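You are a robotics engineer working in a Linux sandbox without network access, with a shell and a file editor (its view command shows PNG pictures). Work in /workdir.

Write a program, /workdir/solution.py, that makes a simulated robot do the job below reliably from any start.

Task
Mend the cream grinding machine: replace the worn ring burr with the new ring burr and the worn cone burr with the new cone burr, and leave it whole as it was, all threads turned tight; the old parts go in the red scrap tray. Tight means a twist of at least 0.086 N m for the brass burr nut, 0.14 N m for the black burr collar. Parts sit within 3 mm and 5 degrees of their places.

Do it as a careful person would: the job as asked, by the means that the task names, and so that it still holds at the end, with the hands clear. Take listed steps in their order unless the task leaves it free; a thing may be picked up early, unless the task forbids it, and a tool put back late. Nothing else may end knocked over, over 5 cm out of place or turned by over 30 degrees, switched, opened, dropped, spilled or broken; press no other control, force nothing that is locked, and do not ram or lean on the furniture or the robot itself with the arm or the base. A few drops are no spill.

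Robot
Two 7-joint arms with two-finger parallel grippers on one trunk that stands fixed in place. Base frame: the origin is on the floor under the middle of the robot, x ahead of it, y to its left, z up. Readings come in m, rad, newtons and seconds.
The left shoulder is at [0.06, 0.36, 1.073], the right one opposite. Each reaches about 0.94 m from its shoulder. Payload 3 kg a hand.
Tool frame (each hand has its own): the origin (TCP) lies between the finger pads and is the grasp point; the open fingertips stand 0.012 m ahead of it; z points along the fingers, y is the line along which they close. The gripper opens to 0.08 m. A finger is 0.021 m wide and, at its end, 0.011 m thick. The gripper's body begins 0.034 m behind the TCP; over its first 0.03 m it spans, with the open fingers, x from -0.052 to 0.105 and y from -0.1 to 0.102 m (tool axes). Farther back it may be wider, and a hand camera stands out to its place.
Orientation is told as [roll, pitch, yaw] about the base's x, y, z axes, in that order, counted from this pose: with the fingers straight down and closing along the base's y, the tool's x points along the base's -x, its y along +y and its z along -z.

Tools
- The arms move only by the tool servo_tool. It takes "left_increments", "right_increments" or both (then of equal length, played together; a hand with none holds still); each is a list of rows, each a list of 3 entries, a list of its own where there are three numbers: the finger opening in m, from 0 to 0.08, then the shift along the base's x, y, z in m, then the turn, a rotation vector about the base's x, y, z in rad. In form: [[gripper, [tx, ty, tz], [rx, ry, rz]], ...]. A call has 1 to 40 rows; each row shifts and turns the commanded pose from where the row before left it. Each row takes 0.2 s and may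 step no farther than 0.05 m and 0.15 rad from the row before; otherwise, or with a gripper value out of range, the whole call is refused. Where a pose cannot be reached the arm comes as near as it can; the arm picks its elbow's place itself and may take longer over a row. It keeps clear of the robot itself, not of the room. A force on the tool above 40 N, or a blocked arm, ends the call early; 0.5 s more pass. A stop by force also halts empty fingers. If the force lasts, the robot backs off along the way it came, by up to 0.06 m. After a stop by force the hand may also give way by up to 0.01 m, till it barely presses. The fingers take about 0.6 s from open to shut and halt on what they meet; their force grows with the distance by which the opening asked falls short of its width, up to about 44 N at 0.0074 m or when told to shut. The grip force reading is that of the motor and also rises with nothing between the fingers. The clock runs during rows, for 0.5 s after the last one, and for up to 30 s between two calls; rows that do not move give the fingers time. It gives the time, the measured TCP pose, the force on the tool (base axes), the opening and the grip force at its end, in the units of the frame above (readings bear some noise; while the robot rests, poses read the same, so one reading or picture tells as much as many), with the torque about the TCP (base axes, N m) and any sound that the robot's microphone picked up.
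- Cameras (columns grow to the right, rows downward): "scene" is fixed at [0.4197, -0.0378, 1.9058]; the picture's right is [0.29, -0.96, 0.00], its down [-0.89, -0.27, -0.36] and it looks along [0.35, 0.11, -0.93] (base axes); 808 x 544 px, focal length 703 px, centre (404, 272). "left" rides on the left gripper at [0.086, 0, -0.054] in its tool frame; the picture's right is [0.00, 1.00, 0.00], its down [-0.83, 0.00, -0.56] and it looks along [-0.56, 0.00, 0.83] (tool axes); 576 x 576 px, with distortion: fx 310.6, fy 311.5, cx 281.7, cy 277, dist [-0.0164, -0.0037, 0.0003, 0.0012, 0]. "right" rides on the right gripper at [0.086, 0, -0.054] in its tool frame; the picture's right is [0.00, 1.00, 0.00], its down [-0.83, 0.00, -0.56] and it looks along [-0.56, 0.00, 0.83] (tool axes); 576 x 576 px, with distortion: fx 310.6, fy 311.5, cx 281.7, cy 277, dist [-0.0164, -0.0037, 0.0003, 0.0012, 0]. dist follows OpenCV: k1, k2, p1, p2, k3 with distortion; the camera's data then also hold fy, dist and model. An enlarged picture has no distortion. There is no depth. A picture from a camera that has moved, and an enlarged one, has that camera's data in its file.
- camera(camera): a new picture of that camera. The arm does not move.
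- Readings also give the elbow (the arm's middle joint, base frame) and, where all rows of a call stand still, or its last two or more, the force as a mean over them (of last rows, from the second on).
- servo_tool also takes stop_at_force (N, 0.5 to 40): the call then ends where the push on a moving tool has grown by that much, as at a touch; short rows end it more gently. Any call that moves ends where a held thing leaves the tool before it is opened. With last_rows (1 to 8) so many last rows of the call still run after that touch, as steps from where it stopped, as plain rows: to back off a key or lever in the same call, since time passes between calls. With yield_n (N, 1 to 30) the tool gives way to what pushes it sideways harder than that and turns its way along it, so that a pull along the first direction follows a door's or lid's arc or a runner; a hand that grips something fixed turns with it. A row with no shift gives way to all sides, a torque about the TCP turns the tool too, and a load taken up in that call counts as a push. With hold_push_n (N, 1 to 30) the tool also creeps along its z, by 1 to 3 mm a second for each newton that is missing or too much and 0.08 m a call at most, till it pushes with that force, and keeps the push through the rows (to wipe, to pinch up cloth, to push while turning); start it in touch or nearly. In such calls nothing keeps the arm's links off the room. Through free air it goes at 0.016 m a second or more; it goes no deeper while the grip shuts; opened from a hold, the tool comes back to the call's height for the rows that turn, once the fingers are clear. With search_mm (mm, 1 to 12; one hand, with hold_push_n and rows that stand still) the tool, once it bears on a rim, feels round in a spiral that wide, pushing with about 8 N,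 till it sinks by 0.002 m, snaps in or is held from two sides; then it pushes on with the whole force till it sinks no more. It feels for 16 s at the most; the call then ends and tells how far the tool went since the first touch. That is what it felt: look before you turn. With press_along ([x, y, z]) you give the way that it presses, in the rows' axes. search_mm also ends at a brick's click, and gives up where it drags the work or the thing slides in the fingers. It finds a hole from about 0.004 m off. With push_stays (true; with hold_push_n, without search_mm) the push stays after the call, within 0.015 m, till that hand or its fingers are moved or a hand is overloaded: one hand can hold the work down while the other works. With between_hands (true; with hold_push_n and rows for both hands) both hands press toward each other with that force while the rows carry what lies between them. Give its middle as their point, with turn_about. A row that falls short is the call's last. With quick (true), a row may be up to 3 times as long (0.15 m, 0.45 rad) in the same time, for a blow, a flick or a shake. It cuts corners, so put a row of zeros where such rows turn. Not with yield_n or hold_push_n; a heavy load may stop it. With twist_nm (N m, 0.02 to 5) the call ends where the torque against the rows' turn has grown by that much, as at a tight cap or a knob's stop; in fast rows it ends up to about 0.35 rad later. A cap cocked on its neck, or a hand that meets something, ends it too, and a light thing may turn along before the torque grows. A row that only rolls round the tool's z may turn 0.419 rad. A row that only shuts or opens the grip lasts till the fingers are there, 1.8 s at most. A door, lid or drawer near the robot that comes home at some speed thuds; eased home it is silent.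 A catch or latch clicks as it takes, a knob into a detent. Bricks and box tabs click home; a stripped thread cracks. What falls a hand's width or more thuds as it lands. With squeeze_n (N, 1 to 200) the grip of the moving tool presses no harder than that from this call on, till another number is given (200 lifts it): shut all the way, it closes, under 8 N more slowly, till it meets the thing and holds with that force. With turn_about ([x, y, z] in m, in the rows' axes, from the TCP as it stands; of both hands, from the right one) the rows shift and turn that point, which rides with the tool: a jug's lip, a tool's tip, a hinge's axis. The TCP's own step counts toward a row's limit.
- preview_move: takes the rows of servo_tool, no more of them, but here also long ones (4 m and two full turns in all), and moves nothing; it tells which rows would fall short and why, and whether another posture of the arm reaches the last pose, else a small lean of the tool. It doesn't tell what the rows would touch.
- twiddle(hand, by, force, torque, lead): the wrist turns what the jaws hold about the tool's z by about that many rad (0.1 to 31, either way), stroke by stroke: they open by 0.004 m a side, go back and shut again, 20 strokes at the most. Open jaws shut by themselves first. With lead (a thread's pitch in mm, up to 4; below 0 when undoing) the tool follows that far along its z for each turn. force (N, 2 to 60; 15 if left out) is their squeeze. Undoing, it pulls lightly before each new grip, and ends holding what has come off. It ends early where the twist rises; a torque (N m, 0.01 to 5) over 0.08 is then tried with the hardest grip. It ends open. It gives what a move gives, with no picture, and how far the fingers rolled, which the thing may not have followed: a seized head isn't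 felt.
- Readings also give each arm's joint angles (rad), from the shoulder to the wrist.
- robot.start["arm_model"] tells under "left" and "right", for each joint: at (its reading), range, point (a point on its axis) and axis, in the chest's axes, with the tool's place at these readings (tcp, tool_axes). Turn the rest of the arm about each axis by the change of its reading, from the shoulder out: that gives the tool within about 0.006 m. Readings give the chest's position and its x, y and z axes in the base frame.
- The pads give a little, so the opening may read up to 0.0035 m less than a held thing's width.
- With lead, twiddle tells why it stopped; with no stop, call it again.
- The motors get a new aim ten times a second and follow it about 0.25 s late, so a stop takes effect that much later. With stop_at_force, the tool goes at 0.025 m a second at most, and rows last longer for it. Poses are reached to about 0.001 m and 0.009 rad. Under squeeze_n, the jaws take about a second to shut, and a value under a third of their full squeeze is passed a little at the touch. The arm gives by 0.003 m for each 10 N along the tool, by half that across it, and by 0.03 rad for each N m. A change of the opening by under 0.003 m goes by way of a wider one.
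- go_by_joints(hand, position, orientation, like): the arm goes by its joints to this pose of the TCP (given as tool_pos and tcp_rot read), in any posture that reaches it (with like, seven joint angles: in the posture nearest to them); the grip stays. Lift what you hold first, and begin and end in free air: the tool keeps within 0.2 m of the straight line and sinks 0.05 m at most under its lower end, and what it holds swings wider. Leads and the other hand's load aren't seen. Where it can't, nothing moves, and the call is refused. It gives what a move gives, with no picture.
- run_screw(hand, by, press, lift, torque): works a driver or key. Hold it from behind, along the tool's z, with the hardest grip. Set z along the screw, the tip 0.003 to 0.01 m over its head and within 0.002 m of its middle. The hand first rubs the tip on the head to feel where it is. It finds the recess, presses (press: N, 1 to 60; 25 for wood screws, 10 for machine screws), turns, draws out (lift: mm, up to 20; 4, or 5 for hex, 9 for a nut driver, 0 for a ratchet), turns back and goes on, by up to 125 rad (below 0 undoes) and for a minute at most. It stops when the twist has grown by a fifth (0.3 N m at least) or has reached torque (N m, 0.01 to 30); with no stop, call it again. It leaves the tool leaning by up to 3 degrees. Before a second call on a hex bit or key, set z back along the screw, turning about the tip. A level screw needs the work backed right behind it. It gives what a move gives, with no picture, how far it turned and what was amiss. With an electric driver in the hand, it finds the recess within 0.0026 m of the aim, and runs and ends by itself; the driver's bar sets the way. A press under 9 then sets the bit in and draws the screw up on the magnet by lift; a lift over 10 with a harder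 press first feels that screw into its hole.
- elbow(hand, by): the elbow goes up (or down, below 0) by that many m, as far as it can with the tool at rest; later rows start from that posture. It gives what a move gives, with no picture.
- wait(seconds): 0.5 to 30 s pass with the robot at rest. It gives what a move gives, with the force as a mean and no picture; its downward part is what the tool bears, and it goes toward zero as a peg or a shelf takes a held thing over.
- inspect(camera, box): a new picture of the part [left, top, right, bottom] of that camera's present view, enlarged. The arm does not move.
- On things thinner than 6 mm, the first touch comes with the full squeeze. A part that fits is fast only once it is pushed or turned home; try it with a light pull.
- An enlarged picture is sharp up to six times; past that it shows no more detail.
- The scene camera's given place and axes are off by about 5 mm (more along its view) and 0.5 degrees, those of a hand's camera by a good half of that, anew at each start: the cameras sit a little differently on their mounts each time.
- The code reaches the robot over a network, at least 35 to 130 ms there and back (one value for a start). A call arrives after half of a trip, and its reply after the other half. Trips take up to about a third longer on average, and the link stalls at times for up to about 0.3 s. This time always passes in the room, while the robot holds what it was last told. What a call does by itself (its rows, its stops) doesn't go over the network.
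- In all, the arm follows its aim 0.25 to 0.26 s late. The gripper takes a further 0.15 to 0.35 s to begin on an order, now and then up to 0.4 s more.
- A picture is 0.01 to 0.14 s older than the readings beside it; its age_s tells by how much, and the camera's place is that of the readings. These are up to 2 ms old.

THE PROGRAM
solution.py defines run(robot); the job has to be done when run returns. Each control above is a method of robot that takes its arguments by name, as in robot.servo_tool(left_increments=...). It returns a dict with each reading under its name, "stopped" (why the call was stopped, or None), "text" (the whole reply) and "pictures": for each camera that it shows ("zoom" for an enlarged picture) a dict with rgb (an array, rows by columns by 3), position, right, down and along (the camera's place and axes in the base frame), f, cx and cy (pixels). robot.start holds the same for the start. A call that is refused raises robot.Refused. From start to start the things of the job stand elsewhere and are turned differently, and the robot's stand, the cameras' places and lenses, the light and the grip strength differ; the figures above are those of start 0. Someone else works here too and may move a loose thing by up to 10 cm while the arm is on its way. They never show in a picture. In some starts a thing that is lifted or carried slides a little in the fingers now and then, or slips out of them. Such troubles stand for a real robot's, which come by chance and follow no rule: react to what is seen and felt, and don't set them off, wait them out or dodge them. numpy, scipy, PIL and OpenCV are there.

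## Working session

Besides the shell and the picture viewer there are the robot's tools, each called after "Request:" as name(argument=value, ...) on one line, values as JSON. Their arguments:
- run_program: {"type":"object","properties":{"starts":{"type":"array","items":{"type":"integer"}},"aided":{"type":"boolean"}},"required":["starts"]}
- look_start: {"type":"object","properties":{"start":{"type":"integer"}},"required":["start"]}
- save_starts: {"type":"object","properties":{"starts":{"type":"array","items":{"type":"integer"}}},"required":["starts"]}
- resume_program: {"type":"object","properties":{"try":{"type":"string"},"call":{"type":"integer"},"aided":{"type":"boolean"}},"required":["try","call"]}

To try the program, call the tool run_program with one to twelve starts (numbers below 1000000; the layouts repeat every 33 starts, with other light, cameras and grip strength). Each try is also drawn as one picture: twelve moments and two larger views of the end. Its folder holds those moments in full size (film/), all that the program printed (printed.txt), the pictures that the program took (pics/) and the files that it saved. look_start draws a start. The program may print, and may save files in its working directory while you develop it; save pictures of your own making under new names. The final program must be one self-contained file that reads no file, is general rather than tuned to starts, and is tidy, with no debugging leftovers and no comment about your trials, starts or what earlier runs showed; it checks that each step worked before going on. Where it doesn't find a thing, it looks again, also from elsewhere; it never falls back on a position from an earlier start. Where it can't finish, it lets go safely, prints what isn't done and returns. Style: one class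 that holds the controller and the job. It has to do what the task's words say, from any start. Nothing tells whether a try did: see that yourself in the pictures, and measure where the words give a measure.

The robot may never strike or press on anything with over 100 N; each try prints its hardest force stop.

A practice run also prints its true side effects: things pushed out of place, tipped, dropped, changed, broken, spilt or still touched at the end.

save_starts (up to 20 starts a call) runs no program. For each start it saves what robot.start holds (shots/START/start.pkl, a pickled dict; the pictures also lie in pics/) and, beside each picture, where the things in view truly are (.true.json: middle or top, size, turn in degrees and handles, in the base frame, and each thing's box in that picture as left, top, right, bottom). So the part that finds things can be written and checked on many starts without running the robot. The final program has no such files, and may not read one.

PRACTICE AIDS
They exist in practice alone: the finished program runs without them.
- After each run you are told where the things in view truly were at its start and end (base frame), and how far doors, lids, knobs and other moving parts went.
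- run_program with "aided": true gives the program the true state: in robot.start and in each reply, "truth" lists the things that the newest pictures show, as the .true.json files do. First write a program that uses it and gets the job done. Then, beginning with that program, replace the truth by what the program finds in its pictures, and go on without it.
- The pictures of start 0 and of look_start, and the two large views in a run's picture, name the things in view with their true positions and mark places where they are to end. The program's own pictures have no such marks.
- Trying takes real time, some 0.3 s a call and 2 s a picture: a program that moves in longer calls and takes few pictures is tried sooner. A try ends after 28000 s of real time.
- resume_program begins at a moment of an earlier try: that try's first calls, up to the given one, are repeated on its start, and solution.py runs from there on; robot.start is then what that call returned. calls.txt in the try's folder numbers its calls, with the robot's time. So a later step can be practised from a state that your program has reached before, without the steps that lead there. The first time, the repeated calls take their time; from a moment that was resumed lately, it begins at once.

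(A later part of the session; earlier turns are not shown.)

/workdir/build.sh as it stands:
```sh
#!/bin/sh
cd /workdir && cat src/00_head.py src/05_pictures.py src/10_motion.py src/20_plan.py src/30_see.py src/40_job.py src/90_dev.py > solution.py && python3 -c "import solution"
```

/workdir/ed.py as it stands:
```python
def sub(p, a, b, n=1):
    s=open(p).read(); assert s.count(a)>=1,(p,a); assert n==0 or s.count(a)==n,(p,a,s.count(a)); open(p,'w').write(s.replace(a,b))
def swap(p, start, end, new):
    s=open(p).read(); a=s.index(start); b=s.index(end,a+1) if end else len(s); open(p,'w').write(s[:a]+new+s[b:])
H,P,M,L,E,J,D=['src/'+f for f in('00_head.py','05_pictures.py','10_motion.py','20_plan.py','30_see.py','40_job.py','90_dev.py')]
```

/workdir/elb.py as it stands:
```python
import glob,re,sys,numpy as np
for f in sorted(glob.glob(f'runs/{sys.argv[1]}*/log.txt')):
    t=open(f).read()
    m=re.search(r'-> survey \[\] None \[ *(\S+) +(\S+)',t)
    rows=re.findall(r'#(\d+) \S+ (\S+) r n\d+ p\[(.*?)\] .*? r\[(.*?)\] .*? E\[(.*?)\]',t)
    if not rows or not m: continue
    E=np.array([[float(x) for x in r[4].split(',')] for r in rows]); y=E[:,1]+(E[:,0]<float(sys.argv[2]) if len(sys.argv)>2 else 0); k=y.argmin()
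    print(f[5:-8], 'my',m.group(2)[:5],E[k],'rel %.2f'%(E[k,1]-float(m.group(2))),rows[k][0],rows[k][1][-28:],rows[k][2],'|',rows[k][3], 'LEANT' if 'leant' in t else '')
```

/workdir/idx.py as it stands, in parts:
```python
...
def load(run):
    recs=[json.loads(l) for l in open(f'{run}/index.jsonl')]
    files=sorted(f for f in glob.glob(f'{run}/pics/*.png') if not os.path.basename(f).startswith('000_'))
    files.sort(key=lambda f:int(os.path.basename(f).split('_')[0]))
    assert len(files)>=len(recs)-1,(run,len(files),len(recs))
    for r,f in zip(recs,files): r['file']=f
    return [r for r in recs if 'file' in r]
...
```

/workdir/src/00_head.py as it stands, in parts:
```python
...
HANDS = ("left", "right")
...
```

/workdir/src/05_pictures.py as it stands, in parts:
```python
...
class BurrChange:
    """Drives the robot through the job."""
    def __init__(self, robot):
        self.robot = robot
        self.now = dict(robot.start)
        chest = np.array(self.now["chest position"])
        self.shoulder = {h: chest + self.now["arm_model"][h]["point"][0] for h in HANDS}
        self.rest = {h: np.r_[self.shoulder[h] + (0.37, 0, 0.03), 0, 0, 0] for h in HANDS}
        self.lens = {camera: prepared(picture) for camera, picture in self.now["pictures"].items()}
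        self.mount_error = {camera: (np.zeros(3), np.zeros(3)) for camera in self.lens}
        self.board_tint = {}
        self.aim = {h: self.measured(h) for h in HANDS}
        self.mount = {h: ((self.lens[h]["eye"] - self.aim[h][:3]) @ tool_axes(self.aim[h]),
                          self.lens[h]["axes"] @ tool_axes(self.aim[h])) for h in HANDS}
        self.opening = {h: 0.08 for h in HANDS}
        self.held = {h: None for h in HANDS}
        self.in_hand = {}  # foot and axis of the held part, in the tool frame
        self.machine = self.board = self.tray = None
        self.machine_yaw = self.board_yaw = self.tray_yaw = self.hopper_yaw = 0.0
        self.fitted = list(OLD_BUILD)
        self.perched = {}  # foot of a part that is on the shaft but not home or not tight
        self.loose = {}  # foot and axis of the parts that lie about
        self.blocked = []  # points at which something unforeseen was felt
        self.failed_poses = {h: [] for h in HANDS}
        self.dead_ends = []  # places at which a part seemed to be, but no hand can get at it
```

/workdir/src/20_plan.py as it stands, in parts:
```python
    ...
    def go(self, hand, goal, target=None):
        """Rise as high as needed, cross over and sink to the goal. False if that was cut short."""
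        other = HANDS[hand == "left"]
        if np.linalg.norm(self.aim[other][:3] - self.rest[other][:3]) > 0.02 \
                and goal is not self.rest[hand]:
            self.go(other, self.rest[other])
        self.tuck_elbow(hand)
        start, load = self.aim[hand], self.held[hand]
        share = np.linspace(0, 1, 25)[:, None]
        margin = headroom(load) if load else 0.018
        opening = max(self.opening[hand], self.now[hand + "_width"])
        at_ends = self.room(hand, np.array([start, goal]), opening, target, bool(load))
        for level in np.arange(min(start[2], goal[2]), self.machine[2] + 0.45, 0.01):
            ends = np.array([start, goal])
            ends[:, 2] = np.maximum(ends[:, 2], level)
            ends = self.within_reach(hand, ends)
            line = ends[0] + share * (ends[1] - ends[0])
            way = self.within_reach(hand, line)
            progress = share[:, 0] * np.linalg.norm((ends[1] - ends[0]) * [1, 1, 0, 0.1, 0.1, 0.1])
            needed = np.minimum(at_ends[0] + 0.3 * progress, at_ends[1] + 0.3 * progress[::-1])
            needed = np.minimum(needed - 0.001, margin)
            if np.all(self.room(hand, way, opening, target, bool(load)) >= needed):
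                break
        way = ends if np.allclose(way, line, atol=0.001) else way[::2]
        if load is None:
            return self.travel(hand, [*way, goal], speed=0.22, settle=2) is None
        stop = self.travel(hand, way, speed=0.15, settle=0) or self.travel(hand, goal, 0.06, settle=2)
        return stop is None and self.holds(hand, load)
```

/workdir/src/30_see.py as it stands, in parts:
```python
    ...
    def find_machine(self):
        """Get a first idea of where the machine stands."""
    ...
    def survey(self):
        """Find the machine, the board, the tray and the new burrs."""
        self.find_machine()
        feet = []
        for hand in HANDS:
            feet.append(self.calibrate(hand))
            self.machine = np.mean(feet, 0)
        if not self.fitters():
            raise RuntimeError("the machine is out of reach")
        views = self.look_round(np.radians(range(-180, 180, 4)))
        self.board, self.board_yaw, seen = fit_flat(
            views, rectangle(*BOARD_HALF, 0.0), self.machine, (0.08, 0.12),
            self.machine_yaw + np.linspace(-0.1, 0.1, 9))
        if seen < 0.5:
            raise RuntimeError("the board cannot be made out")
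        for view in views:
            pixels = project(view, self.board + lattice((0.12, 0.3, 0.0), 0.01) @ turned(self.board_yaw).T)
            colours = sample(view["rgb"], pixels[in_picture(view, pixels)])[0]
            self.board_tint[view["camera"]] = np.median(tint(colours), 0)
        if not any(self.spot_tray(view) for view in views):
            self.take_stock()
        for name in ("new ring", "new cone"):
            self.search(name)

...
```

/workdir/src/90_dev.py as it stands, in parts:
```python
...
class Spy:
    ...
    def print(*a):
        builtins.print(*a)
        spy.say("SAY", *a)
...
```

```bash
cd /workdir && python3 - <<'EOF'
from ed import *
sub(P, """        self.rest = {h: np.r_[self.shoulder[h] + (0.37, 0, 0.03), 0, 0, 0] for h in HANDS}
""", "")
sub(P, """        self.opening = {h: 0.08 for h in HANDS}
""", """        self.rest = {}  # where each hand waits while the other works
        self.opening = {h: 0.08 for h in HANDS}
""")
sub(P, """can get at it
""", """can get at it

""")
sub(E, """        self.find_machine()
        feet = []
""", """        self.find_machine()
        for hand, side in zip(HANDS, (1, -1)):
            x, _, z = self.shoulder[hand] + (0.54, 0, 0.2)
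            self.rest[hand] = np.array([x, self.machine[1] + 0.33 * side, z, 0, 0, 0])
        feet = []
""")
sub(L, """        for level in np.arange(min(start[2], goal[2]), self.machine[2] + 0.45, 0.01):
""", """        ceiling = self.machine[2] + 0.45
        for level in np.arange(min(start[2], goal[2], ceiling - 0.01), ceiling, 0.01):
""")
EOF
grep -n "rest" plantest.py rtest.py t23.py x22.py off.py | head; sh build.sh; python3 - <<'EOF'
import pickle,numpy as np, glob, json
for s in range(33):
    t=json.load(open(glob.glob(f'/workdir/shots/{s}/pics/*scene.true.json')[0]))
    t=t if isinstance(t,list) else t.get('things',t)
    m=[x for x in t if 'collar' in x['name']]
    print(s, m[0].get('centre',m[0])[:2] if m else None, end=' | ')
EOF
```

```text
rtest.py:14:    j.loose[name]=S.resting(name,sp,ax)
rtest.py:30:    j.loose[name]=S.resting(name,spot,axis)
0 [0.763, 0.06] | 1 [0.713, 0.01] | 2 [0.763, 0.06] | 3 [0.763, -0.04] | 4 [0.763, -0.04] | 5 [0.713, -0.09] | 6 [0.763, -0.04] | 7 [0.713, 0.01] | 8 [0.713, 0.01] | 9 [0.763, -0.04] | 10 [0.713, -0.04] | 11 [0.713, -0.09] | 12 [0.713, 0.06] | 13 [0.763, -0.04] | 14 [0.713, 0.01] | 15 [0.713, 0.01] | 16 [0.713, 0.01] | 17 [0.713, 0.01] | 18 [0.763, 0.01] | 19 [0.763, 0.06] | 20 [0.713, -0.04] | 21 [0.713, 0.01] | 22 [0.713, 0.01] | 23 [0.763, 0.01] | 24 [0.763, 0.01] | 25 [0.713, 0.06] | 26 [0.713, 0.01] | 27 [0.713, 0.01] | 28 [0.713, 0.01] | 29 [0.713, 0.01] | 30 [0.763, -0.04] | 31 [0.713, 0.06] | 32 [0.763, -0.04] | 
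```

Request:
run_program(starts=[276,279,285,291,265,264,266,283,289,295,273,277], aided=true)

```text
start 276: the program ran to its end; ended at 844 s after 491 calls; force stops 0; side effects: none; picture: runs/024_start276/film.png
truly, at the start (base frame, m): new cone burr middle [0.668, 0.245, 0.764], turned -105.0 degrees; new ring burr middle [0.568, 0.239, 0.76], turned 64.0 degrees; bean hopper middle [0.713, 0.06, 0.923], turned -90.0 degrees; black burr collar middle [0.713, 0.06, 0.885], turned -90.0 degrees; walnut hopper lid middle [0.713, 0.06, 0.955], turned -90.0 degrees; scrap top [0.808, -0.185, 0.756], turned -90.0 degrees
truly, at the end (base frame, m): bean hopper middle [0.713, 0.06, 0.923], turned -90.0 degrees; black burr collar middle [0.713, 0.06, 0.885], turned 113.0 degrees; walnut hopper lid middle [0.713, 0.06, 0.955], turned -90.0 degrees; worn ring burr middle [0.81, -0.149, 0.768], turned -36.0 degrees; worn cone burr middle [0.81, -0.212, 0.768], turned 153.0 degrees; scrap top [0.808, -0.185, 0.756], turned -90.0 degrees
the nut holds against a twist of 0.11 N m or more
the collar holds against a twist of 0.17 N m or more
the machine is mended

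start 279: the program ran to its end; ended at 878 s after 510 calls; force stops 0; side effects: none; picture: runs/024_start279/film.png
truly, at the start (base frame, m): new cone burr middle [0.688, -0.08, 0.764], turned -74.0 degrees; new ring burr middle [0.647, 0.165, 0.764], turned -131.0 degrees; bean hopper middle [0.713, 0.01, 0.923], turned -90.0 degrees; black burr collar middle [0.713, 0.01, 0.885], turned -90.0 degrees; walnut hopper lid middle [0.713, 0.01, 0.955], turned -90.0 degrees; scrap top [0.808, -0.235, 0.756], turned -90.0 degrees
truly, at the end (base frame, m): bean hopper middle [0.713, 0.009, 0.923], turned -88.0 degrees; black burr collar middle [0.713, 0.009, 0.885], turned 113.0 degrees; walnut hopper lid middle [0.713, 0.009, 0.955], turned -88.0 degrees; worn ring burr middle [0.808, -0.272, 0.768], turned 152.0 degrees; worn cone burr middle [0.809, -0.209, 0.768], turned -44.0 degrees; scrap top [0.808, -0.235, 0.756], turned -90.0 degrees
the worn cone slipped out of the right hand
the nut holds against a twist of 0.11 N m or more
the collar holds against a twist of 0.17 N m or more
the machine is mended

start 285: the program ran to its end; ended at 1056 s after 548 calls; force stops 0; side effects: none; picture: runs/024_start285/film.png
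truly, at the start (base frame, m): new cone burr middle [0.587, 0.06, 0.764], turned -82.0 degrees; new ring burr middle [0.819, 0.008, 0.764], turned -33.0 degrees; bean hopper middle [0.713, 0.01, 0.923], turned -90.0 degrees; black burr collar middle [0.713, 0.01, 0.885], turned -90.0 degrees; walnut hopper lid middle [0.713, 0.01, 0.955], turned -90.0 degrees; scrap top [0.808, -0.235, 0.756], turned -90.0 degrees
truly, at the end (base frame, m): bean hopper middle [0.713, 0.01, 0.923], turned -90.0 degrees; black burr collar middle [0.714, 0.01, 0.885], turned -132.0 degrees; walnut hopper lid middle [0.713, 0.01, 0.955], turned -90.0 degrees; worn ring burr middle [0.808, -0.27, 0.768], turned 152.0 degrees; worn cone burr middle [0.809, -0.208, 0.768], turned -36.0 degrees; scrap top [0.808, -0.235, 0.756], turned -90.0 degrees
the nut holds against a twist of 0.11 N m or more
the collar holds against a twist of 0.17 N m or more
the machine is mended

start 291: the program ran to its end; ended at 852 s after 489 calls; force stops 0; side effects: none; picture: runs/024_start291/film.png
truly, at the start (base frame, m): new cone burr middle [0.665, 0.114, 0.764], turned 45.0 degrees; new ring burr middle [0.636, 0.254, 0.764], turned -81.0 degrees; bean hopper middle [0.713, 0.01, 0.923], turned -90.0 degrees; black burr collar middle [0.713, 0.01, 0.885], turned -90.0 degrees; walnut hopper lid middle [0.713, 0.01, 0.955], turned -90.0 degrees; scrap top [0.808, -0.235, 0.756], turned -90.0 degrees; cream grinding machine middle [0.695, 0.009, 0.826], turned -90.0 degrees; red scrap tray middle [0.808, -0.235, 0.765], turned -90.0 degrees
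truly, at the end (base frame, m): bean hopper middle [0.713, 0.01, 0.923], turned -91.0 degrees; black burr collar middle [0.713, 0.01, 0.885], turned 115.0 degrees; walnut hopper lid middle [0.713, 0.01, 0.955], turned -91.0 degrees; worn ring burr middle [0.807, -0.271, 0.768], turned 153.0 degrees; worn cone burr middle [0.807, -0.21, 0.768], turned -37.0 degrees; scrap top [0.808, -0.235, 0.756], turned -90.0 degrees
the nut holds against a twist of 0.11 N m or more
the collar holds against a twist of 0.17 N m or more
the machine is mended

start 265: the program ran to its end; ended at 770 s after 447 calls; force stops 0; side effects: none; picture: runs/024_start265/film.png
truly, at the start (base frame, m): new cone burr middle [0.568, 0.128, 0.759], turned -32.0 degrees; new ring burr middle [0.727, 0.151, 0.764], turned -79.0 degrees; bean hopper middle [0.713, 0.01, 0.923], turned -90.0 degrees; black burr collar middle [0.713, 0.01, 0.885], turned -90.0 degrees; walnut hopper lid middle [0.713, 0.01, 0.955], turned -90.0 degrees; scrap top [0.808, -0.235, 0.756], turned -90.0 degrees; cream grinding machine middle [0.695, 0.009, 0.826], turned -90.0 degrees
truly, at the end (base frame, m): bean hopper middle [0.713, 0.01, 0.923], turned -90.0 degrees; black burr collar middle [0.713, 0.01, 0.885], turned 114.0 degrees; walnut hopper lid middle [0.713, 0.01, 0.955], turned -90.0 degrees; worn ring burr middle [0.806, -0.198, 0.768], turned -35.0 degrees; worn cone burr middle [0.806, -0.262, 0.768], turned 153.0 degrees; scrap top [0.808, -0.235, 0.756], turned -90.0 degrees
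the nut holds against a twist of 0.11 N m or more
the collar holds against a twist of 0.17 N m or more
the machine is mended

start 264: the program ran to its end; ended at 839 s after 483 calls; force stops 0; side effects: none; picture: runs/024_start264/film.png
truly, at the start (base frame, m): new cone burr middle [0.655, 0.193, 0.764], turned -126.0 degrees; new ring burr middle [0.823, 0.285, 0.764], turned -32.0 degrees; bean hopper middle [0.763, 0.06, 0.923], turned -90.0 degrees; black burr collar middle [0.763, 0.06, 0.885], turned -90.0 degrees; walnut hopper lid middle [0.763, 0.06, 0.955], turned -90.0 degrees; scrap top [0.858, -0.185, 0.756], turned -90.0 degrees
truly, at the end (base frame, m): bean hopper middle [0.764, 0.059, 0.923], turned -90.0 degrees; black burr collar middle [0.763, 0.06, 0.885], turned 114.0 degrees; walnut hopper lid middle [0.764, 0.059, 0.955], turned -90.0 degrees; worn ring burr middle [0.857, -0.227, 0.768], turned -119.0 degrees; worn cone burr middle [0.85, -0.159, 0.768], turned 175.0 degrees; scrap top [0.858, -0.185, 0.756], turned -90.0 degrees
the nut holds against a twist of 0.11 N m or more
the collar holds against a twist of 0.17 N m or more
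the machine is mended

start 266: the program ran to its end; ended at 884 s after 537 calls; force stops 0; side effects: none; picture: runs/024_start266/film.png
truly, at the start (base frame, m): new cone burr middle [0.649, 0.266, 0.764], turned -123.0 degrees; new ring burr middle [0.756, 0.156, 0.764], turned 102.0 degrees; bean hopper middle [0.763, 0.06, 0.923], turned -90.0 degrees; black burr collar middle [0.763, 0.06, 0.885], turned -90.0 degrees; walnut hopper lid middle [0.763, 0.06, 0.955], turned -90.0 degrees; scrap top [0.858, -0.185, 0.756], turned -90.0 degrees
truly, at the end (base frame, m): bean hopper middle [0.763, 0.059, 0.923], turned -90.0 degrees; black burr collar middle [0.763, 0.06, 0.885], turned 112.0 degrees; walnut hopper lid middle [0.763, 0.059, 0.955], turned -90.0 degrees; worn ring burr middle [0.856, -0.227, 0.768], turned -119.0 degrees; worn cone burr middle [0.849, -0.159, 0.768], turned 173.0 degrees; scrap top [0.858, -0.185, 0.756], turned -90.0 degrees
the nut holds against a twist of 0.11 N m or more
the collar holds against a twist of 0.17 N m or more
the machine is mended

start 283: the program ran to its end; ended at 922 s after 532 calls; force stops 0; side effects: none; picture: runs/024_start283/film.png
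truly, at the start (base frame, m): new cone burr middle [0.679, 0.19, 0.764], turned 61.0 degrees; new ring burr middle [0.729, 0.3, 0.764], turned -139.0 degrees; bean hopper middle [0.763, 0.06, 0.923], turned -90.0 degrees; black burr collar middle [0.763, 0.06, 0.885], turned -90.0 degrees; walnut hopper lid middle [0.763, 0.06, 0.955], turned -90.0 degrees; scrap top [0.858, -0.185, 0.756], turned -90.0 degrees; cream grinding machine middle [0.745, 0.059, 0.826], turned -90.0 degrees; red scrap tray middle [0.858, -0.185, 0.765], turned -90.0 degrees
truly, at the end (base frame, m): bean hopper middle [0.763, 0.059, 0.923], turned -92.0 degrees; black burr collar middle [0.763, 0.06, 0.885], turned -22.0 degrees; walnut hopper lid middle [0.763, 0.059, 0.955], turned -92.0 degrees; worn ring burr middle [0.855, -0.228, 0.768], turned -119.0 degrees; worn cone burr middle [0.858, -0.167, 0.768], turned -128.0 degrees; scrap top [0.858, -0.185, 0.756], turned -90.0 degrees
the nut holds against a twist of 0.11 N m or more
the collar holds against a twist of 0.17 N m or more
the machine is mended

start 289: the program ran to its end; ended at 860 s after 482 calls; force stops 0; side effects: none; picture: runs/024_start289/film.png
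truly, at the start (base frame, m): new cone burr middle [0.608, 0.222, 0.764], turned 82.0 degrees; new ring burr middle [0.807, 0.173, 0.764], turned -14.0 degrees; bean hopper middle [0.713, 0.06, 0.923], turned -90.0 degrees; black burr collar middle [0.713, 0.06, 0.885], turned -90.0 degrees; walnut hopper lid middle [0.713, 0.06, 0.955], turned -90.0 degrees; scrap top [0.808, -0.185, 0.756], turned -90.0 degrees; cream grinding machine middle [0.695, 0.059, 0.826], turned -90.0 degrees
truly, at the end (base frame, m): bean hopper middle [0.714, 0.06, 0.923], turned -83.0 degrees; black burr collar middle [0.713, 0.06, 0.885], turned 114.0 degrees; walnut hopper lid middle [0.714, 0.06, 0.955], turned -83.0 degrees; worn ring burr middle [0.808, -0.148, 0.768], turned -37.0 degrees; worn cone burr middle [0.808, -0.213, 0.768], turned -39.0 degrees; scrap top [0.808, -0.185, 0.756], turned -90.0 degrees
the hopper slipped out of the right hand
the nut holds against a twist of 0.11 N m or more
the collar holds against a twist of 0.17 N m or more
the machine is mended

start 295: the program ran to its end; ended at 765 s after 446 calls; force stops 0; side effects: none; picture: runs/024_start295/film.png
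truly, at the start (base frame, m): new cone burr middle [0.656, 0.252, 0.764], turned 38.0 degrees; new ring burr middle [0.733, 0.304, 0.764], turned -127.0 degrees; bean hopper middle [0.713, 0.06, 0.923], turned -90.0 degrees; black burr collar middle [0.713, 0.06, 0.885], turned -90.0 degrees; walnut hopper lid middle [0.713, 0.06, 0.955], turned -90.0 degrees; scrap top [0.808, -0.185, 0.756], turned -90.0 degrees
truly, at the end (base frame, m): bean hopper middle [0.713, 0.06, 0.923], turned -90.0 degrees; black burr collar middle [0.713, 0.06, 0.885], turned 112.0 degrees; walnut hopper lid middle [0.713, 0.06, 0.955], turned -90.0 degrees; worn ring burr middle [0.806, -0.149, 0.768], turned -35.0 degrees; worn cone burr middle [0.807, -0.212, 0.768], turned -40.0 degrees; scrap top [0.808, -0.185, 0.756], turned -90.0 degrees
the nut holds against a twist of 0.11 N m or more
the collar holds against a twist of 0.17 N m or more
the machine is mended

start 273: the program ran to its end; ended at 830 s after 472 calls; force stops 0; side effects: none; picture: runs/024_start273/film.png
truly, at the start (base frame, m): new cone burr middle [0.672, 0.129, 0.764], turned 152.0 degrees; new ring burr middle [0.737, 0.156, 0.764], turned 111.0 degrees; bean hopper middle [0.763, -0.04, 0.923], turned -90.0 degrees; black burr collar middle [0.763, -0.04, 0.885], turned -90.0 degrees; walnut hopper lid middle [0.763, -0.04, 0.955], turned -90.0 degrees; scrap top [0.858, -0.285, 0.756], turned -90.0 degrees
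truly, at the end (base frame, m): bean hopper middle [0.763, -0.04, 0.923], turned -90.0 degrees; black burr collar middle [0.763, -0.04, 0.885], turned 109.0 degrees; walnut hopper lid middle [0.763, -0.04, 0.955], turned -90.0 degrees; worn ring burr middle [0.853, -0.321, 0.768], turned -26.0 degrees; worn cone burr middle [0.836, -0.258, 0.768], turned -118.0 degrees; scrap top [0.858, -0.285, 0.756], turned -90.0 degrees
the nut holds against a twist of 0.11 N m or more
the collar holds against a twist of 0.17 N m or more
the machine is mended

start 277: the program ran to its end; ended at 851 s after 491 calls; force stops 0; side effects: none; picture: runs/024_start277/film.png
truly, at the start (base frame, m): new cone burr middle [0.631, 0.047, 0.764], turned -83.0 degrees; new ring burr middle [0.752, 0.195, 0.764], turned -18.0 degrees; bean hopper middle [0.763, -0.04, 0.923], turned -90.0 degrees; black burr collar middle [0.763, -0.04, 0.885], turned -90.0 degrees; walnut hopper lid middle [0.763, -0.04, 0.955], turned -90.0 degrees; scrap top [0.858, -0.285, 0.756], turned -90.0 degrees
truly, at the end (base frame, m): bean hopper middle [0.762, -0.04, 0.923], turned -91.0 degrees; black burr collar middle [0.762, -0.04, 0.885], turned 114.0 degrees; walnut hopper lid middle [0.762, -0.04, 0.955], turned -91.0 degrees; worn ring burr middle [0.858, -0.32, 0.768], turned -26.0 degrees; worn cone burr middle [0.84, -0.259, 0.768], turned -119.0 degrees; scrap top [0.858, -0.285, 0.756], turned -90.0 degrees
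the nut holds against a twist of 0.11 N m or more
the collar holds against a twist of 0.17 N m or more
the machine is mended
```

```bash
cd /workdir; python3 elb.py 024 | cut -c1-170; for f in runs/024_*/log.txt; do echo $f blocked $(grep -c "arm was blocked" $f) reach $(grep -c "out of reach" $f) elbow $(grep -c " elbow {" $f) leant $(grep -c leant $f); done; cat runs/024_*/log.txt | grep -o "g[0-9.-]* .*" | sed 's/^g[0-9.-]* *//; s/{[^}]*}//; s/[0-9.-]\+/N/g' | cut -c1-130 | sort | uniq -c | sort -rn | head -40
```

```text
024_start264 my 0.059 [ 0.14 -0.35  1.39] rel -0.41 5 calibrate>go>go 0.5988, -0.2651, 1.2732 | 0.0, 0.0, 0.0 
024_start265 my 0.009 [ 0.13 -0.36  1.39] rel -0.37 38 look_round>go>go 0.5993, -0.3214, 1.2717 | -0.002, -0.002, -0.002 
024_start266 my 0.059 [ 0.13 -0.35  1.39] rel -0.41 5 calibrate>go>go 0.5999, -0.2722, 1.2762 | 0.0, 0.0, -0.002 
024_start273 my -0.04 [ 0.13 -0.37  1.39] rel -0.33 321 ve>fetch>pick>approach>go>go 0.5998, -0.3797, 1.2735 | -0.004, 0.002, 0.008 
024_start276 my 0.059 [ 0.14 -0.35  1.39] rel -0.41 5 calibrate>go>go 0.599, -0.2669, 1.273 | 0.0, 0.0, 0.0 
024_start277 my -0.03 [ 0.13 -0.36  1.39] rel -0.32 5 calibrate>go>go 0.602, -0.3642, 1.2734 | 0.0, 0.0, 0.0 
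024_start279 my 0.009 [ 0.13 -0.36  1.39] rel -0.37 38 look_round>go>go 0.6018, -0.3192, 1.2725 | -0.002, 0.002, 0.004 
024_start283 my 0.059 [ 0.13 -0.35  1.39] rel -0.41 5 calibrate>go>go 0.5997, -0.2745, 1.273 | 0.0, 0.0, -0.002 
024_start285 my 0.009 [ 0.13 -0.37  1.39] rel -0.38 387 h>viewpoints>look_over>go>go 0.5988, -0.3227, 1.2712 | 0.0, 0.002, 0.009 
024_start289 my 0.059 [ 0.13 -0.35  1.39] rel -0.41 5 calibrate>go>go 0.597, -0.2734, 1.2735 | 0.0, 0.0, 0.0 
024_start291 my 0.009 [ 0.13 -0.36  1.39] rel -0.37 47 >look_at_machine>set_fingers 0.6004, -0.3161, 1.2732 | 0.002, 0.0, 0.002 
024_start295 my 0.059 [ 0.13 -0.35  1.39] rel -0.41 5 calibrate>go>go 0.5988, -0.268, 1.2727 | 0.0, 0.0, 0.0 
runs/024_start264/log.txt blocked 0 reach 1 elbow 1 leant 0
runs/024_start265/log.txt blocked 0 reach 4 elbow 4 leant 0
runs/024_start266/log.txt blocked 0 reach 1 elbow 1 leant 0
runs/024_start273/log.txt blocked 0 reach 2 elbow 2 leant 0
runs/024_start276/log.txt blocked 0 reach 2 elbow 2 leant 0
runs/024_start277/log.txt blocked 0 reach 3 elbow 3 leant 0
runs/024_start279/log.txt blocked 0 reach 5 elbow 5 leant 0
runs/024_start283/log.txt blocked 0 reach 1 elbow 1 leant 0
runs/024_start285/log.txt blocked 0 reach 5 elbow 5 leant 0
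runs/024_start289/log.txt blocked 0 reach 3 elbow 3 leant 0
runs/024_start291/log.txt blocked 0 reach 4 elbow 4 leant 0
runs/024_start295/log.txt blocked 0 reach 2 elbow 2 leant 0
   3504 
   1064  
    211 burr', [N, N, N], N, N)]
    173  stopped in row N (right hand): the force on the tool changed by as much as was asked; the commanded pose now lies on the row's li
     98  stopped in row N (left hand): the force on the tool changed by as much as was asked; the commanded pose now lies on the row's lin
     65  stopped in row N (right hand): the torque grew by the amount asked; the commanded pose is now the measured one
     55  stopped in row N (left hand): the torque grew by the amount asked; the commanded pose is now the measured one
     48 cpuN
     12 worn ring tray
     12 worn cone tray
     12 nut machine
     12 nut board
     12 new ring machine
     12 new cone machine
     12 hopper machine
     12 hopper board
     12 collar machine
     12 collar board
      7 [ N N  N]
      6  the left tool went since the first touch: [N, N, N] | stopped in row N (left hand): it sank and bears again, or is held from two 
      4 [ N N  N  N      N     N]
      4 [ N N  N  N      N      N]
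      3 [ N N  N  N     N    N]
      3 [ N N   N]
      3 [ N  N  N  N      N     N]
      2 left new ring
      2 [ N N  N ]
      2  the right tool went since the first touch: [N, N, N] | stopped in row N (right hand): it sank and bears again, or is held from tw
      1 l nN p[N, N, N] e[N, N, N] r[N, N, N] F[N, N, N] TN E[N, N, N] wN gN  
      1 heard: thud | stopped in row N (right hand): the held thing left the tool; the commanded pose is now the measured one
      1 heard: snap
      1 heard: pop
      1 [N   N N ]
      1 [ N N  N  N      N      N ]
      1 [ N N   N  N      N     N]
      1 [ N  N  N]
      1 [ N  N  N  N     N  N]
      1 [ N  N   N  N      N      N]
```

View /workdir/runs/024_start289/film.png

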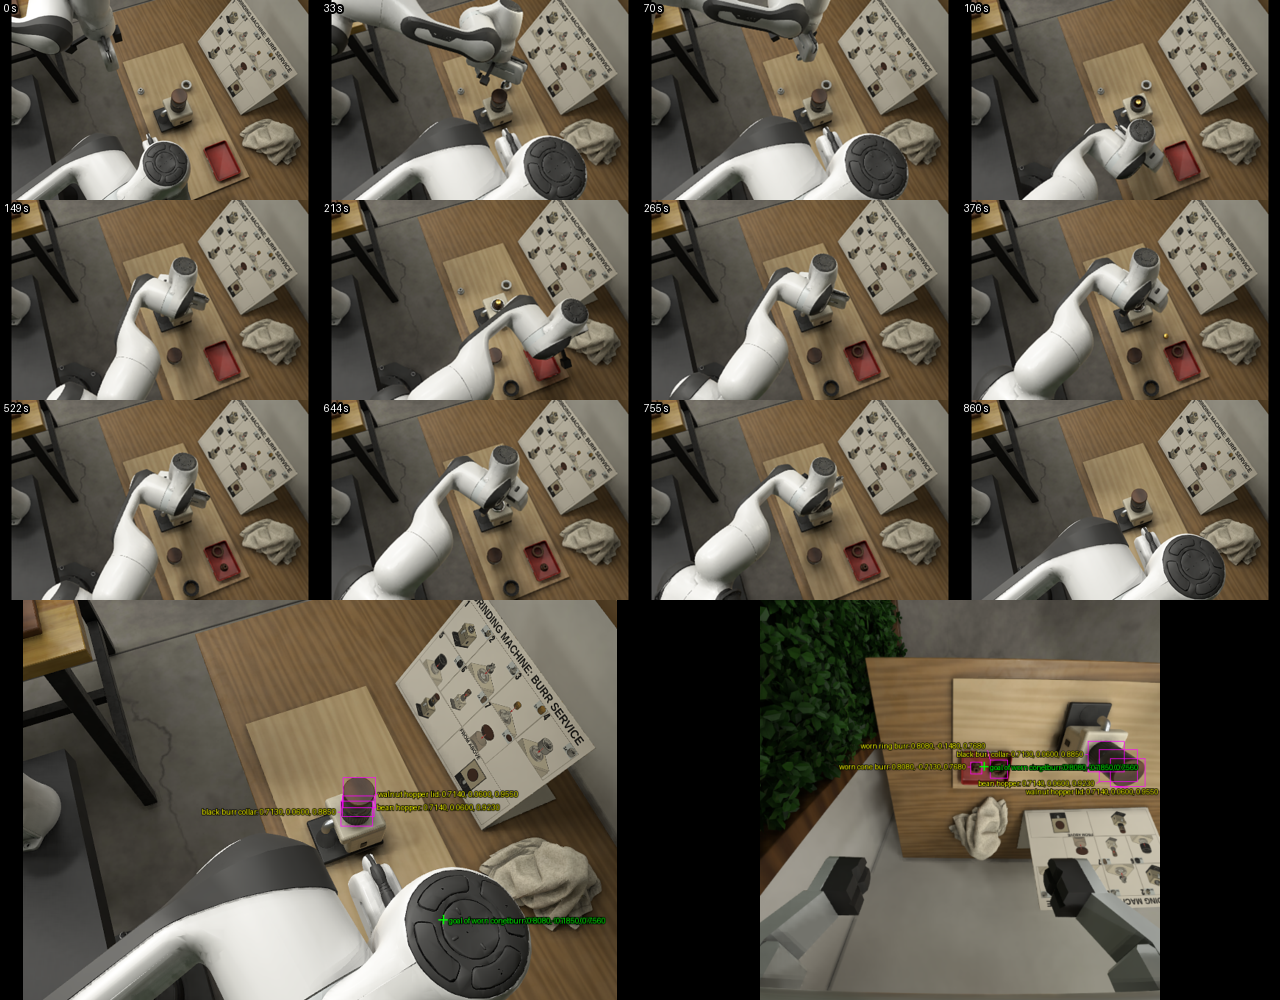

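```bash
cd /workdir && grep -H -B1 -A1 "heard: \(snap\|pop\)" runs/024_*/log.txt | cut -c1-330; echo; cat runs/0*/log.txt | grep -o "heard: [a-z ,]*" | sort | uniq -c; grep -h "heard: \(snap\|pop\|crack\|click\)" runs/0*/log.txt | awk '{print $3,$4}' | sed 's/.*>\([a-z_]*>[a-z_]*\)/\1/' | sort | uniq -c | sort -rn | head -20
```

```text
runs/024_start279/log.txt-  #477 831.0 move>fetch>pick>close_on>grip>set_fingers r n1 p[0.6367, -0.2432, 0.795] e[0.3, -0.1, 0.1] r[0.004, -0.007, 0.248] F[-0.05, 0.1, 0.2] T-0.03 E[0.29, -0.28, 1.29] w0.0573 g28.5 {'squeeze_n': 30} 
runs/024_start279/log.txt:  #478 832.9 move>fetch>pick r n4 p[0.6364, -0.2429, 0.8248] e[-0.0, 0.2, -0.1] r[0.002, -0.007, 0.248] F[0.5, -0.4, -0.5] T0.02 E[0.27, -0.28, 1.31] w0.0568 g28.6  heard: pop
runs/024_start279/log.txt-BEGIN fit right hopper
--
runs/024_start279/log.txt-  #488 850.8 move>fit>feel r n12 p[0.7133, 0.0075, 0.9646] e[0.1, 0.4, 8.5] r[0.0, 0.0, 0.506] F[-0.7, 0.8, 0.6] T0.01 E[0.29, -0.21, 1.25] w0.0568 g29.0 {'stop_at_force': 5.0} stopped in row 11 (right hand): the force on the tool changed by as much as was asked; the commanded pose now lies on the row's
runs/024_start279/log.txt:  #489 852.1 move>fit>release>set_fingers r n1 p[0.7133, 0.0075, 0.9646] e[0.1, 0.4, 0.0] r[0.0, 0.0, 0.506] F[0.23, -0.06, -0.01] T0.0 E[0.29, -0.21, 1.25] w0.0687 g0.1  heard: snap
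runs/024_start279/log.txt-  #490 854.1 move>fit>back_up r n7 p[0.7127, 0.0081, 1.0247] e[-0.5, 1.0, 0.1] r[0.0, 0.0, 0.506] F[-0.04, 0.05, 0.22] T0.06 E[0.29, -0.22, 1.26] w0.0687 g0.0  

      3 heard: pop
      2 heard: snap
      3 heard: thud 
      2 release>set_fingers r
      2 grip>set_fingers r
      1 fetch>pick r
```

```bash
cd /workdir && grep -H "heard: \(snap\|pop\)" runs/0*/log.txt | cut -c1-300; grep -n "pop\|snap" runs/024_start279/calls.txt | head; sed -n '/#470 /,/#492 /p' runs/024_start279/log.txt | cut -c1-260; cat pv.py
```

```text
runs/015_start111/log.txt:  #55 84.2 fetch>lift_off>close_on>grip>set_fingers r n1 p[0.7137, 0.0593, 0.9347] e[-0.1, -0.4, -0.3] r[-0.004, -0.002, 0.566] F[0.06, 0.17, 0.1] T-0.03 w0.0573 g27.5 {'squeeze_n': 30} heard: pop
runs/015_start111/log.txt:  #62 99.5 put_down>set_down>let_go>release>set_fingers r n1 p[0.6371, -0.1068, 0.7948] e[-0.5, 0.2, 0.0] r[0.0, -0.002, 0.457] F[0.22, -0.04, -0.06] T0.0 w0.0691 g0.1  heard: snap
runs/022_start9/log.txt:  #74 124.1 close_on>grip>set_fingers r n1 p[0.6945, -0.2082, 0.803] e[0.5, 0.1, -0.6] r[0.002, -0.6, 0.28] F[-0.06, -0.11, -0.12] T0.03 E[0.32, -0.31, 1.27] w0.0568 g25.5 {'squeeze_n': 30} heard: pop
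runs/024_start279/log.txt:  #478 832.9 move>fetch>pick r n4 p[0.6364, -0.2429, 0.8248] e[-0.0, 0.2, -0.1] r[0.002, -0.007, 0.248] F[0.5, -0.4, -0.5] T0.02 E[0.27, -0.28, 1.31] w0.0568 g28.6  heard: pop
runs/024_start279/log.txt:  #489 852.1 move>fit>release>set_fingers r n1 p[0.7133, 0.0075, 0.9646] e[0.1, 0.4, 0.0] r[0.0, 0.0, 0.506] F[0.23, -0.06, -0.01] T0.0 E[0.29, -0.21, 1.25] w0.0687 g0.1  heard: snap
  #470 PIC 66 right zoom move>fetch>pick>approach>look_at>close_up
      locate ['hopper'] (0.004, 0.002, 0.05) foot [ 0.6374 -0.2432  0.752 ] moved [ 0.1 -0.3 -0.2] lean 0.2 seen 0.96 [('bean hopper', [0.637, -0.243, 0.783], 0.752, 0)]
    -> has_colour ['hopper'] True
      locate ['hopper'] (0.002, 0.0005, 0.001) foot [ 0.6372 -0.2432  0.752 ] moved [-0.2 -0.  -0. ] lean 0.0 seen 0.95 [('bean hopper', [0.637, -0.243, 0.783], 0.752, 0)]
    -> look_at ['right', 'hopper'] True
  #471 822.6 move>fetch>pick>close_on>feel_down>home_in r n3 p[0.6373, -0.2437, 0.8562] e[0.1, -0.5, 1.0] r[0.003, 0.001, 0.257] F[0.15, -0.09, 0.17] T0.0 E[0.26, -0.29, 1.32] w0.08 g0.0  
  #472 823.6 move>fetch>pick>close_on>feel_down>home_in>trim r n2 p[0.6372, -0.2436, 0.8553] e[0.1, -0.8, 0.9] r[0.003, 0.002, 0.248] F[-0.4, 0.2, -0.3] T0.03 E[0.26, -0.29, 1.32] w0.08 g0.0  
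  #473 824.9 move>fetch>pick>close_on>feel_down>feel r n4 p[0.6361, -0.2429, 0.8394] e[-1.0, -0.1, 0.3] r[0.003, 0.002, 0.248] F[0.4, -0.2, 0.6] T0.02 E[0.26, -0.29, 1.32] w0.08 g0.1 {'stop_at_force': 4.0} 
  #474 825.9 move>fetch>pick>close_on>feel_down>trim r n2 p[0.6371, -0.2437, 0.8395] e[-0.9, -0.7, 0.0] r[-0.005, 0.002, 0.239] F[0.8, 1.0, -0.3] T0.0 E[0.26, -0.29, 1.32] w0.08 g0.1  
  #475 828.2 move>fetch>pick>close_on>feel_down>feel r n9 p[0.6391, -0.2431, 0.7952] e[1.1, -0.1, 0.2] r[-0.005, 0.002, 0.239] F[-0.2, 0.6, 0.1] T-0.01 E[0.29, -0.28, 1.29] w0.08 g0.2 {'stop_at_force': 4.0} 
  #476 829.2 move>fetch>pick>close_on>feel_down>trim r n2 p[0.6368, -0.2436, 0.7951] e[0.4, -0.5, 0.2] r[0.002, -0.007, 0.248] F[0.3, 0.8, 0.1] T0.0 E[0.29, -0.28, 1.29] w0.08 g0.0  
  #477 831.0 move>fetch>pick>close_on>grip>set_fingers r n1 p[0.6367, -0.2432, 0.795] e[0.3, -0.1, 0.1] r[0.004, -0.007, 0.248] F[-0.05, 0.1, 0.2] T-0.03 E[0.29, -0.28, 1.29] w0.0573 g28.5 {'squeeze_n': 30} 
  #478 832.9 move>fetch>pick r n4 p[0.6364, -0.2429, 0.8248] e[-0.0, 0.2, -0.1] r[0.002, -0.007, 0.248] F[0.5, -0.4, -0.5] T0.02 E[0.27, -0.28, 1.31] w0.0568 g28.6  heard: pop
BEGIN fit right hopper
  #479 836.6 move>fit>go r n14 p[0.7118, 0.0077, 0.9833] e[-1.1, -1.8, -0.3] r[0.0, -0.006, 0.522] F[0.1, -0.6, -0.7] T-0.03 E[0.29, -0.22, 1.25] w0.0568 g28.7  
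  #480 837.5 move>fit>go r n2 p[0.7118, 0.0077, 0.9829] e[-1.1, -1.8, -0.7] r[0.004, 0.003, 0.522] F[-0.39, 0.13, -0.7] T0.01 E[0.29, -0.21, 1.25] w0.0568 g28.8  
  #481 PIC 67 right zoom move>fit>look_in_hand>close_up
      locate ['hopper'] (0.002, 0.003, 0.05) foot [0.7088 0.0043 0.9402] moved [-3.  -3.6  0.3] lean 0.8 seen 0.31 [('bean hopper', [0.712, 0.009, 0.942], 0.909, 2)]
      locate ['hopper'] (0.003, 0.003, 0.13) foot [0.7074 0.0111 0.9419] moved [-4.4  3.2  2. ] lean 11.0 seen 0.32 [('bean hopper', [0.712, 0.009, 0.942], 0.909, 2)]
      locate ['hopper'] (0.003, 0.003, 0.13) foot [0.7146 0.0139 0.9292] moved [ 2.8  6.  -0.2] lean 15.7 seen 0.42 [('bean hopper', [0.712, 0.009, 0.942], 0.909, 2)]
      locate ['hopper'] (0.003, 0.003, 0.13) foot [0.7111 0.0102 0.9108] moved [-0.6  2.3 -8.1] lean 2.0 seen 0.88 [('bean hopper', [0.712, 0.009, 0.942], 0.909, 2)]
  #482 843.1 move>fit>roll r n2 p[0.7132, 0.0083, 0.983] e[0.3, -1.2, -0.6] r[0.004, 0.002, 0.515] F[0.4, 0.7, -0.8] T0.0 E[0.29, -0.21, 1.25] w0.0568 g29.2   cpu4.5
  #483 844.2 move>fit>home_in r n3 p[0.7137, 0.0067, 0.9833] e[0.5, -0.5, 0.2] r[0.004, 0.002, 0.513] F[-0.31, -0.34, -0.5] T-0.01 E[0.29, -0.21, 1.25] w0.0568 g28.9  
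  #484 845.2 move>fit>home_in>trim r n2 p[0.7126, 0.0069, 0.9831] e[-0.2, -0.7, 0.1] r[0.004, 0.002, 0.515] F[1.1, 0.1, -0.5] T0.02 E[0.29, -0.22, 1.25] w0.0568 g28.7  
  #485 846.1 move>fit>home_in>trim r n2 p[0.7131, 0.0079, 0.9824] e[-0.1, 0.1, -0.6] r[-0.007, -0.003, 0.505] F[-1.2, -0.1, -0.6] T-0.01 E[0.29, -0.21, 1.25] w0.0568 g29.3  
  #486 847.0 move>fit>home_in>trim r n2 p[0.7132, 0.0078, 0.9829] e[0.0, 0.4, -0.5] r[0.0, 0.0, 0.506] F[0.3, 0.2, -0.9] T0.01 E[0.29, -0.22, 1.25] w0.0568 g29.6  
  #487 848.0 move>fit>home_in>trim r n2 p[0.7131, 0.0079, 0.9826] e[-0.1, 0.8, -0.9] r[0.0, 0.0, 0.506] F[-0.2, -0.3, 0.1] T0.01 E[0.29, -0.22, 1.25] w0.0568 g29.1  
  #488 850.8 move>fit>feel r n12 p[0.7133, 0.0075, 0.9646] e[0.1, 0.4, 8.5] r[0.0, 0.0, 0.506] F[-0.7, 0.8, 0.6] T0.01 E[0.29, -0.21, 1.25] w0.0568 g29.0 {'stop_at_force': 5.0} stopped in row 11 (right hand): the force on the tool changed by as much as was ask
  #489 852.1 move>fit>release>set_fingers r n1 p[0.7133, 0.0075, 0.9646] e[0.1, 0.4, 0.0] r[0.0, 0.0, 0.506] F[0.23, -0.06, -0.01] T0.0 E[0.29, -0.21, 1.25] w0.0687 g0.1  heard: snap
  #490 854.1 move>fit>back_up r n7 p[0.7127, 0.0081, 1.0247] e[-0.5, 1.0, 0.1] r[0.0, 0.0, 0.506] F[-0.04, 0.05, 0.22] T0.06 E[0.29, -0.22, 1.26] w0.0687 g0.0  
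  #491 855.2 move>fit>find_on_machine>look_at_machine>set_fingers r n1 p[0.7128, 0.0081, 1.0246] e[-0.4, 1.0, 0.0] r[0.0, 0.0, 0.506] F[0.13, -0.01, 0.17] T-0.01 E[0.29, -0.22, 1.26] w0.0799 g0.0  
  #492 856.4 move>fit>find_on_machine>look_at_machine>go r n3 p[0.7132, 0.0108, 1.003] e[0.3, 1.3, 0.0] r[0.0, 0.0, 0.524] F[0.15, 0.26, -0.46] T0.01 E[0.29, -0.22, 1.25] w0.0799 g0.1  
# pv.py out cols size run:k run:k ...
import sys, glob, idx, cv2, numpy as np
out,cols,size=sys.argv[1],int(sys.argv[2]),int(sys.argv[3])
ims=[]
for a in sys.argv[4:]:
    run,ks=a.split(':'); run=sorted(glob.glob('runs/'+run))[-1]; recs=idx.load(run)
    for k in ks.split(','):
        r=recs[int(k)]; im=cv2.imread(r['file'])
        if r['hand']!='scene': im=im[::-1,::-1].copy()
        s=size/max(im.shape[:2]); im=cv2.resize(im,None,fx=s,fy=s,interpolation=cv2.INTER_AREA if s<1 else cv2.INTER_CUBIC)
        c=np.zeros((size,size,3),np.uint8); c[:im.shape[0],:im.shape[1]]=im[:size,:size]
        t=f"{run[5:].replace('start','')}:{k} {r['hand'][0]} {r['tag'].replace('>close_up','').split('>')[-1]}"
        cv2.putText(c,t,(4,14),0,0.45,(0,0,0),3); cv2.putText(c,t,(4,14),0,0.45,(0,255,255),1); ims.append(c)
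while len(ims)%cols: ims.append(np.zeros_like(ims[0]))
cv2.imwrite(out,np.vstack([np.hstack(ims[i:i+cols]) for i in range(0,len(ims),cols)]))
```

```bash
cd /workdir && cp -r src old/src_1835 && cat > src/80_run.py <<'EOF'


def run(robot):
    BurrChange(robot).run()
EOF
cat > build.sh <<'EOF'
#!/bin/sh
# build.sh [final]
cd /workdir
last=src/90_dev.py; [ "$1" = final ] && last=src/80_run.py
cat src/00_head.py src/05_pictures.py src/10_motion.py src/20_plan.py src/30_see.py src/40_job.py $last > solution.py && python3 -c "import solution"
EOF
sh build.sh final; awk 'length>100 {print FILENAME":"FNR": "length}' src/[0-4]*.py | wc -l; awk 'length>100 {print FILENAME":"FNR":"$0}' src/[0-4]*.py; python3 -m pyflakes solution.py 2>&1 | head; python3 -m pycodestyle --max-line-length=100 solution.py 2>&1 | head -3
```

```text
46
src/00_head.py:39:# the machine; pitch and turns: its thread; twists: that to tighten it with, and that to check it with.
src/00_head.py:173:    """How a part that is let go with this lean settles: upright (0), on its side (1) or head (2)."""
src/05_pictures.py:76:            before, after = corners[k] - corners[k - 1], corners[(k + 1) % len(corners)] - corners[k]
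src/05_pictures.py:78:                facing = [side[1] * (distance * np.cos(angles - bearing) - r) - side[0] * (eye[2] - z)
src/05_pictures.py:129:    raw, levelled = (edge_strength(field, probes, normals[:, None]) for field in edge_field(view, blur))
src/05_pictures.py:153:            slopes = np.array([((project(view, outline_at(numbers + change)[:, 0]) - pixels) / normals).real
src/05_pictures.py:177:    if len(points) < 10 or np.mean(in_picture(view, project(view, foot + points[:, 0] @ turn.T))) < 0.3:
src/05_pictures.py:191:    leans = lattice(2 * sigmas[3:], max(1.2 * step / np.std(points[:, 0], 0).max(), sigmas[3] / 1.01))
src/05_pictures.py:194:    k, j = np.unravel_index(np.argmax(score - 0.004 * np.sum((shifts / sigmas[:3]) ** 2, 1)), score.shape)
src/05_pictures.py:197:        points = outline(pieces, middle + (view["eye"] - pivot - guess[:3]) @ leaning(guess), hiding)
src/05_pictures.py:251:            best = max(best, (score.max(), tile + shifts[np.argmax(score)]), key=lambda pair: pair[0])
src/05_pictures.py:269:        score = np.array([sum(match(view, each, shifts, blur) for view in views) for each in outlines])
src/05_pictures.py:272:        shifts, yaws = lattice((0.004, 0.004, 0.0), 0.001), yaw + np.linspace(-1, 1, 9) * (yaws[1] - yaws[0])
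src/10_motion.py:62:        return not self.travel(hand, goal, speed=0.08, settle=2) and self.trim(hand, goal, tolerance)
src/20_plan.py:78:                found += [(end, (0, 0), 0, shape["radius"], end[2] + shape["radius"] * np.hypot(*axis[:2]))
src/20_plan.py:91:        return [(middle + turned(self.board_yaw) @ offset, halves, self.board_yaw, 0, middle[2] + top)
src/20_plan.py:109:        forearm = np.hstack([wrist + (elbow - wrist) * np.linspace(0, 0.6, 5)[:, None] + hinge * side
src/20_plan.py:111:        gaps.append(np.minimum(clearance(forearm, others), forearm[..., 2] - self.machine[2]).min(1) - 0.06)
src/20_plan.py:127:        poses = np.array([[0, 0, 0, *tilt, yaw] for tilt in tilts for yaw in self.turns_of(hand, spot)])
src/20_plan.py:128:        poses[:, :3] = spot - np.c_[self.load_points(hand, poses)[..., :2].mean(1), self.lowest(hand, poses)]
src/20_plan.py:136:            cost = cost + 0.02 * (np.linalg.norm((poses - failed) / np.repeat([0.012, 0.4], 3), axis=1) < 1)
src/20_plan.py:172:        pitches = np.r_[np.clip((lean_of(axis), -lean_of(axis)), -0.8, 0.8), np.linspace(-0.8, 0.8, 17)]
src/20_plan.py:175:        poses = np.c_[foot + np.outer(shape["grip"] - 0.006 + shifts, axis), 0 * yaws, pitches, yaws]
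src/20_plan.py:178:        back = np.maximum(np.sum(poses[:, :3] * along, 1) - np.min(along @ points, 1) - PALM - 0.002, 0)
src/20_plan.py:180:        poses[:, :3] += (across.max(1) + across.min(1))[:, None] / 2 * closing - (back + 0.006)[:, None] * along
src/20_plan.py:230:            gaps = np.array([clearance(foot + shifts + 0.005 * UP, others) - shape_of(name)["radius"],
src/20_plan.py:280:                   self.handiest(hand, self.poses_at(hand, name, foot), shape_of(name)["width"] + 0.02)
src/20_plan.py:322:            option = self.handiest(hand, self.placing_poses(hand, foot, SLIGHT), opening, laden=True)
src/20_plan.py:361:        stop = self.travel(hand, way, speed=0.15, settle=0) or self.travel(hand, goal, 0.06, settle=2)
src/30_see.py:35:        pose[:3] = point - lens["eye"] - distance * np.array([np.sin(aside), 0, np.cos(aside)]) @ lens["axes"]
src/30_see.py:45:        poses = np.array([self.view_pose(hand, point, distance, pitch, self.azimuth(hand, point) + yaw)
src/30_see.py:59:            sightings = [(*sweep(self.picture(camera), stack, np.array([0.72, 0, level]), (0.25, 0.45)),
src/30_see.py:68:                pose = [0.5, side * (0.22 + 0.04 * attempt), 1.2, 0, 0, -side * 0.25 * (attempt + 1)]
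src/30_see.py:145:            pixels = project(view, self.board + lattice((0.12, 0.3, 0.0), 0.01) @ turned(self.board_yaw).T)
src/30_see.py:168:            middle, yaw, seen = fit_flat([view], rim, guess, (0.03, 0.03), np.radians(range(-90, 90, 4)))
src/30_see.py:189:        view = self.close_up(hand, middle, np.hypot(shape["radius"], shape["height"] / 2) + 3 * doubt)
src/30_see.py:217:        pixels = project(view, raised(spots, shape["height"] / 2)).reshape(2 * int(halves[0] / 0.002) + 1, -1)
src/30_see.py:220:        for k, score in blobs(sample(self.likeness(view, name), pixels), shape["radius"] / 0.002)[:25]:
src/30_see.py:234:        looks += [(self.board + turned(self.board_yaw) @ (x, y, 0), distance) for x, y, distance in (
src/40_job.py:58:        """Turn on slowly, as far as the pads allow. True if fresh grips meet the least twist at once."""
src/40_job.py:87:            free = free and not self.feel(hand, pose[2] + height - self.measured(hand)[2], 4.0, 0.025) \
src/40_job.py:117:        yaw = self.turns_of(hand, self.machine, 2)[0] if threaded else self.azimuth(hand, self.machine)
src/40_job.py:183:        self.travel(hand, self.within_reach(hand, self.aim[hand] + np.r_[shift[:2], 0, 0, 0, 0]), 0.06)
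src/40_job.py:217:        home = pose[2] - shape["clear"] + shape["seat"] + shape.get("pitch", 0) * shape.get("turns", 0)
src/40_job.py:222:                    + self.machine[2] + shape["seat"] + shape.get("pitch", 0) * shape.get("turns", 0)
src/40_job.py:296:        """Take a part once towards the "board", the "tray" or the "machine", and see where it is."""
python3.13: No module named pyflakes
python3.13: No module named pycodestyle
```

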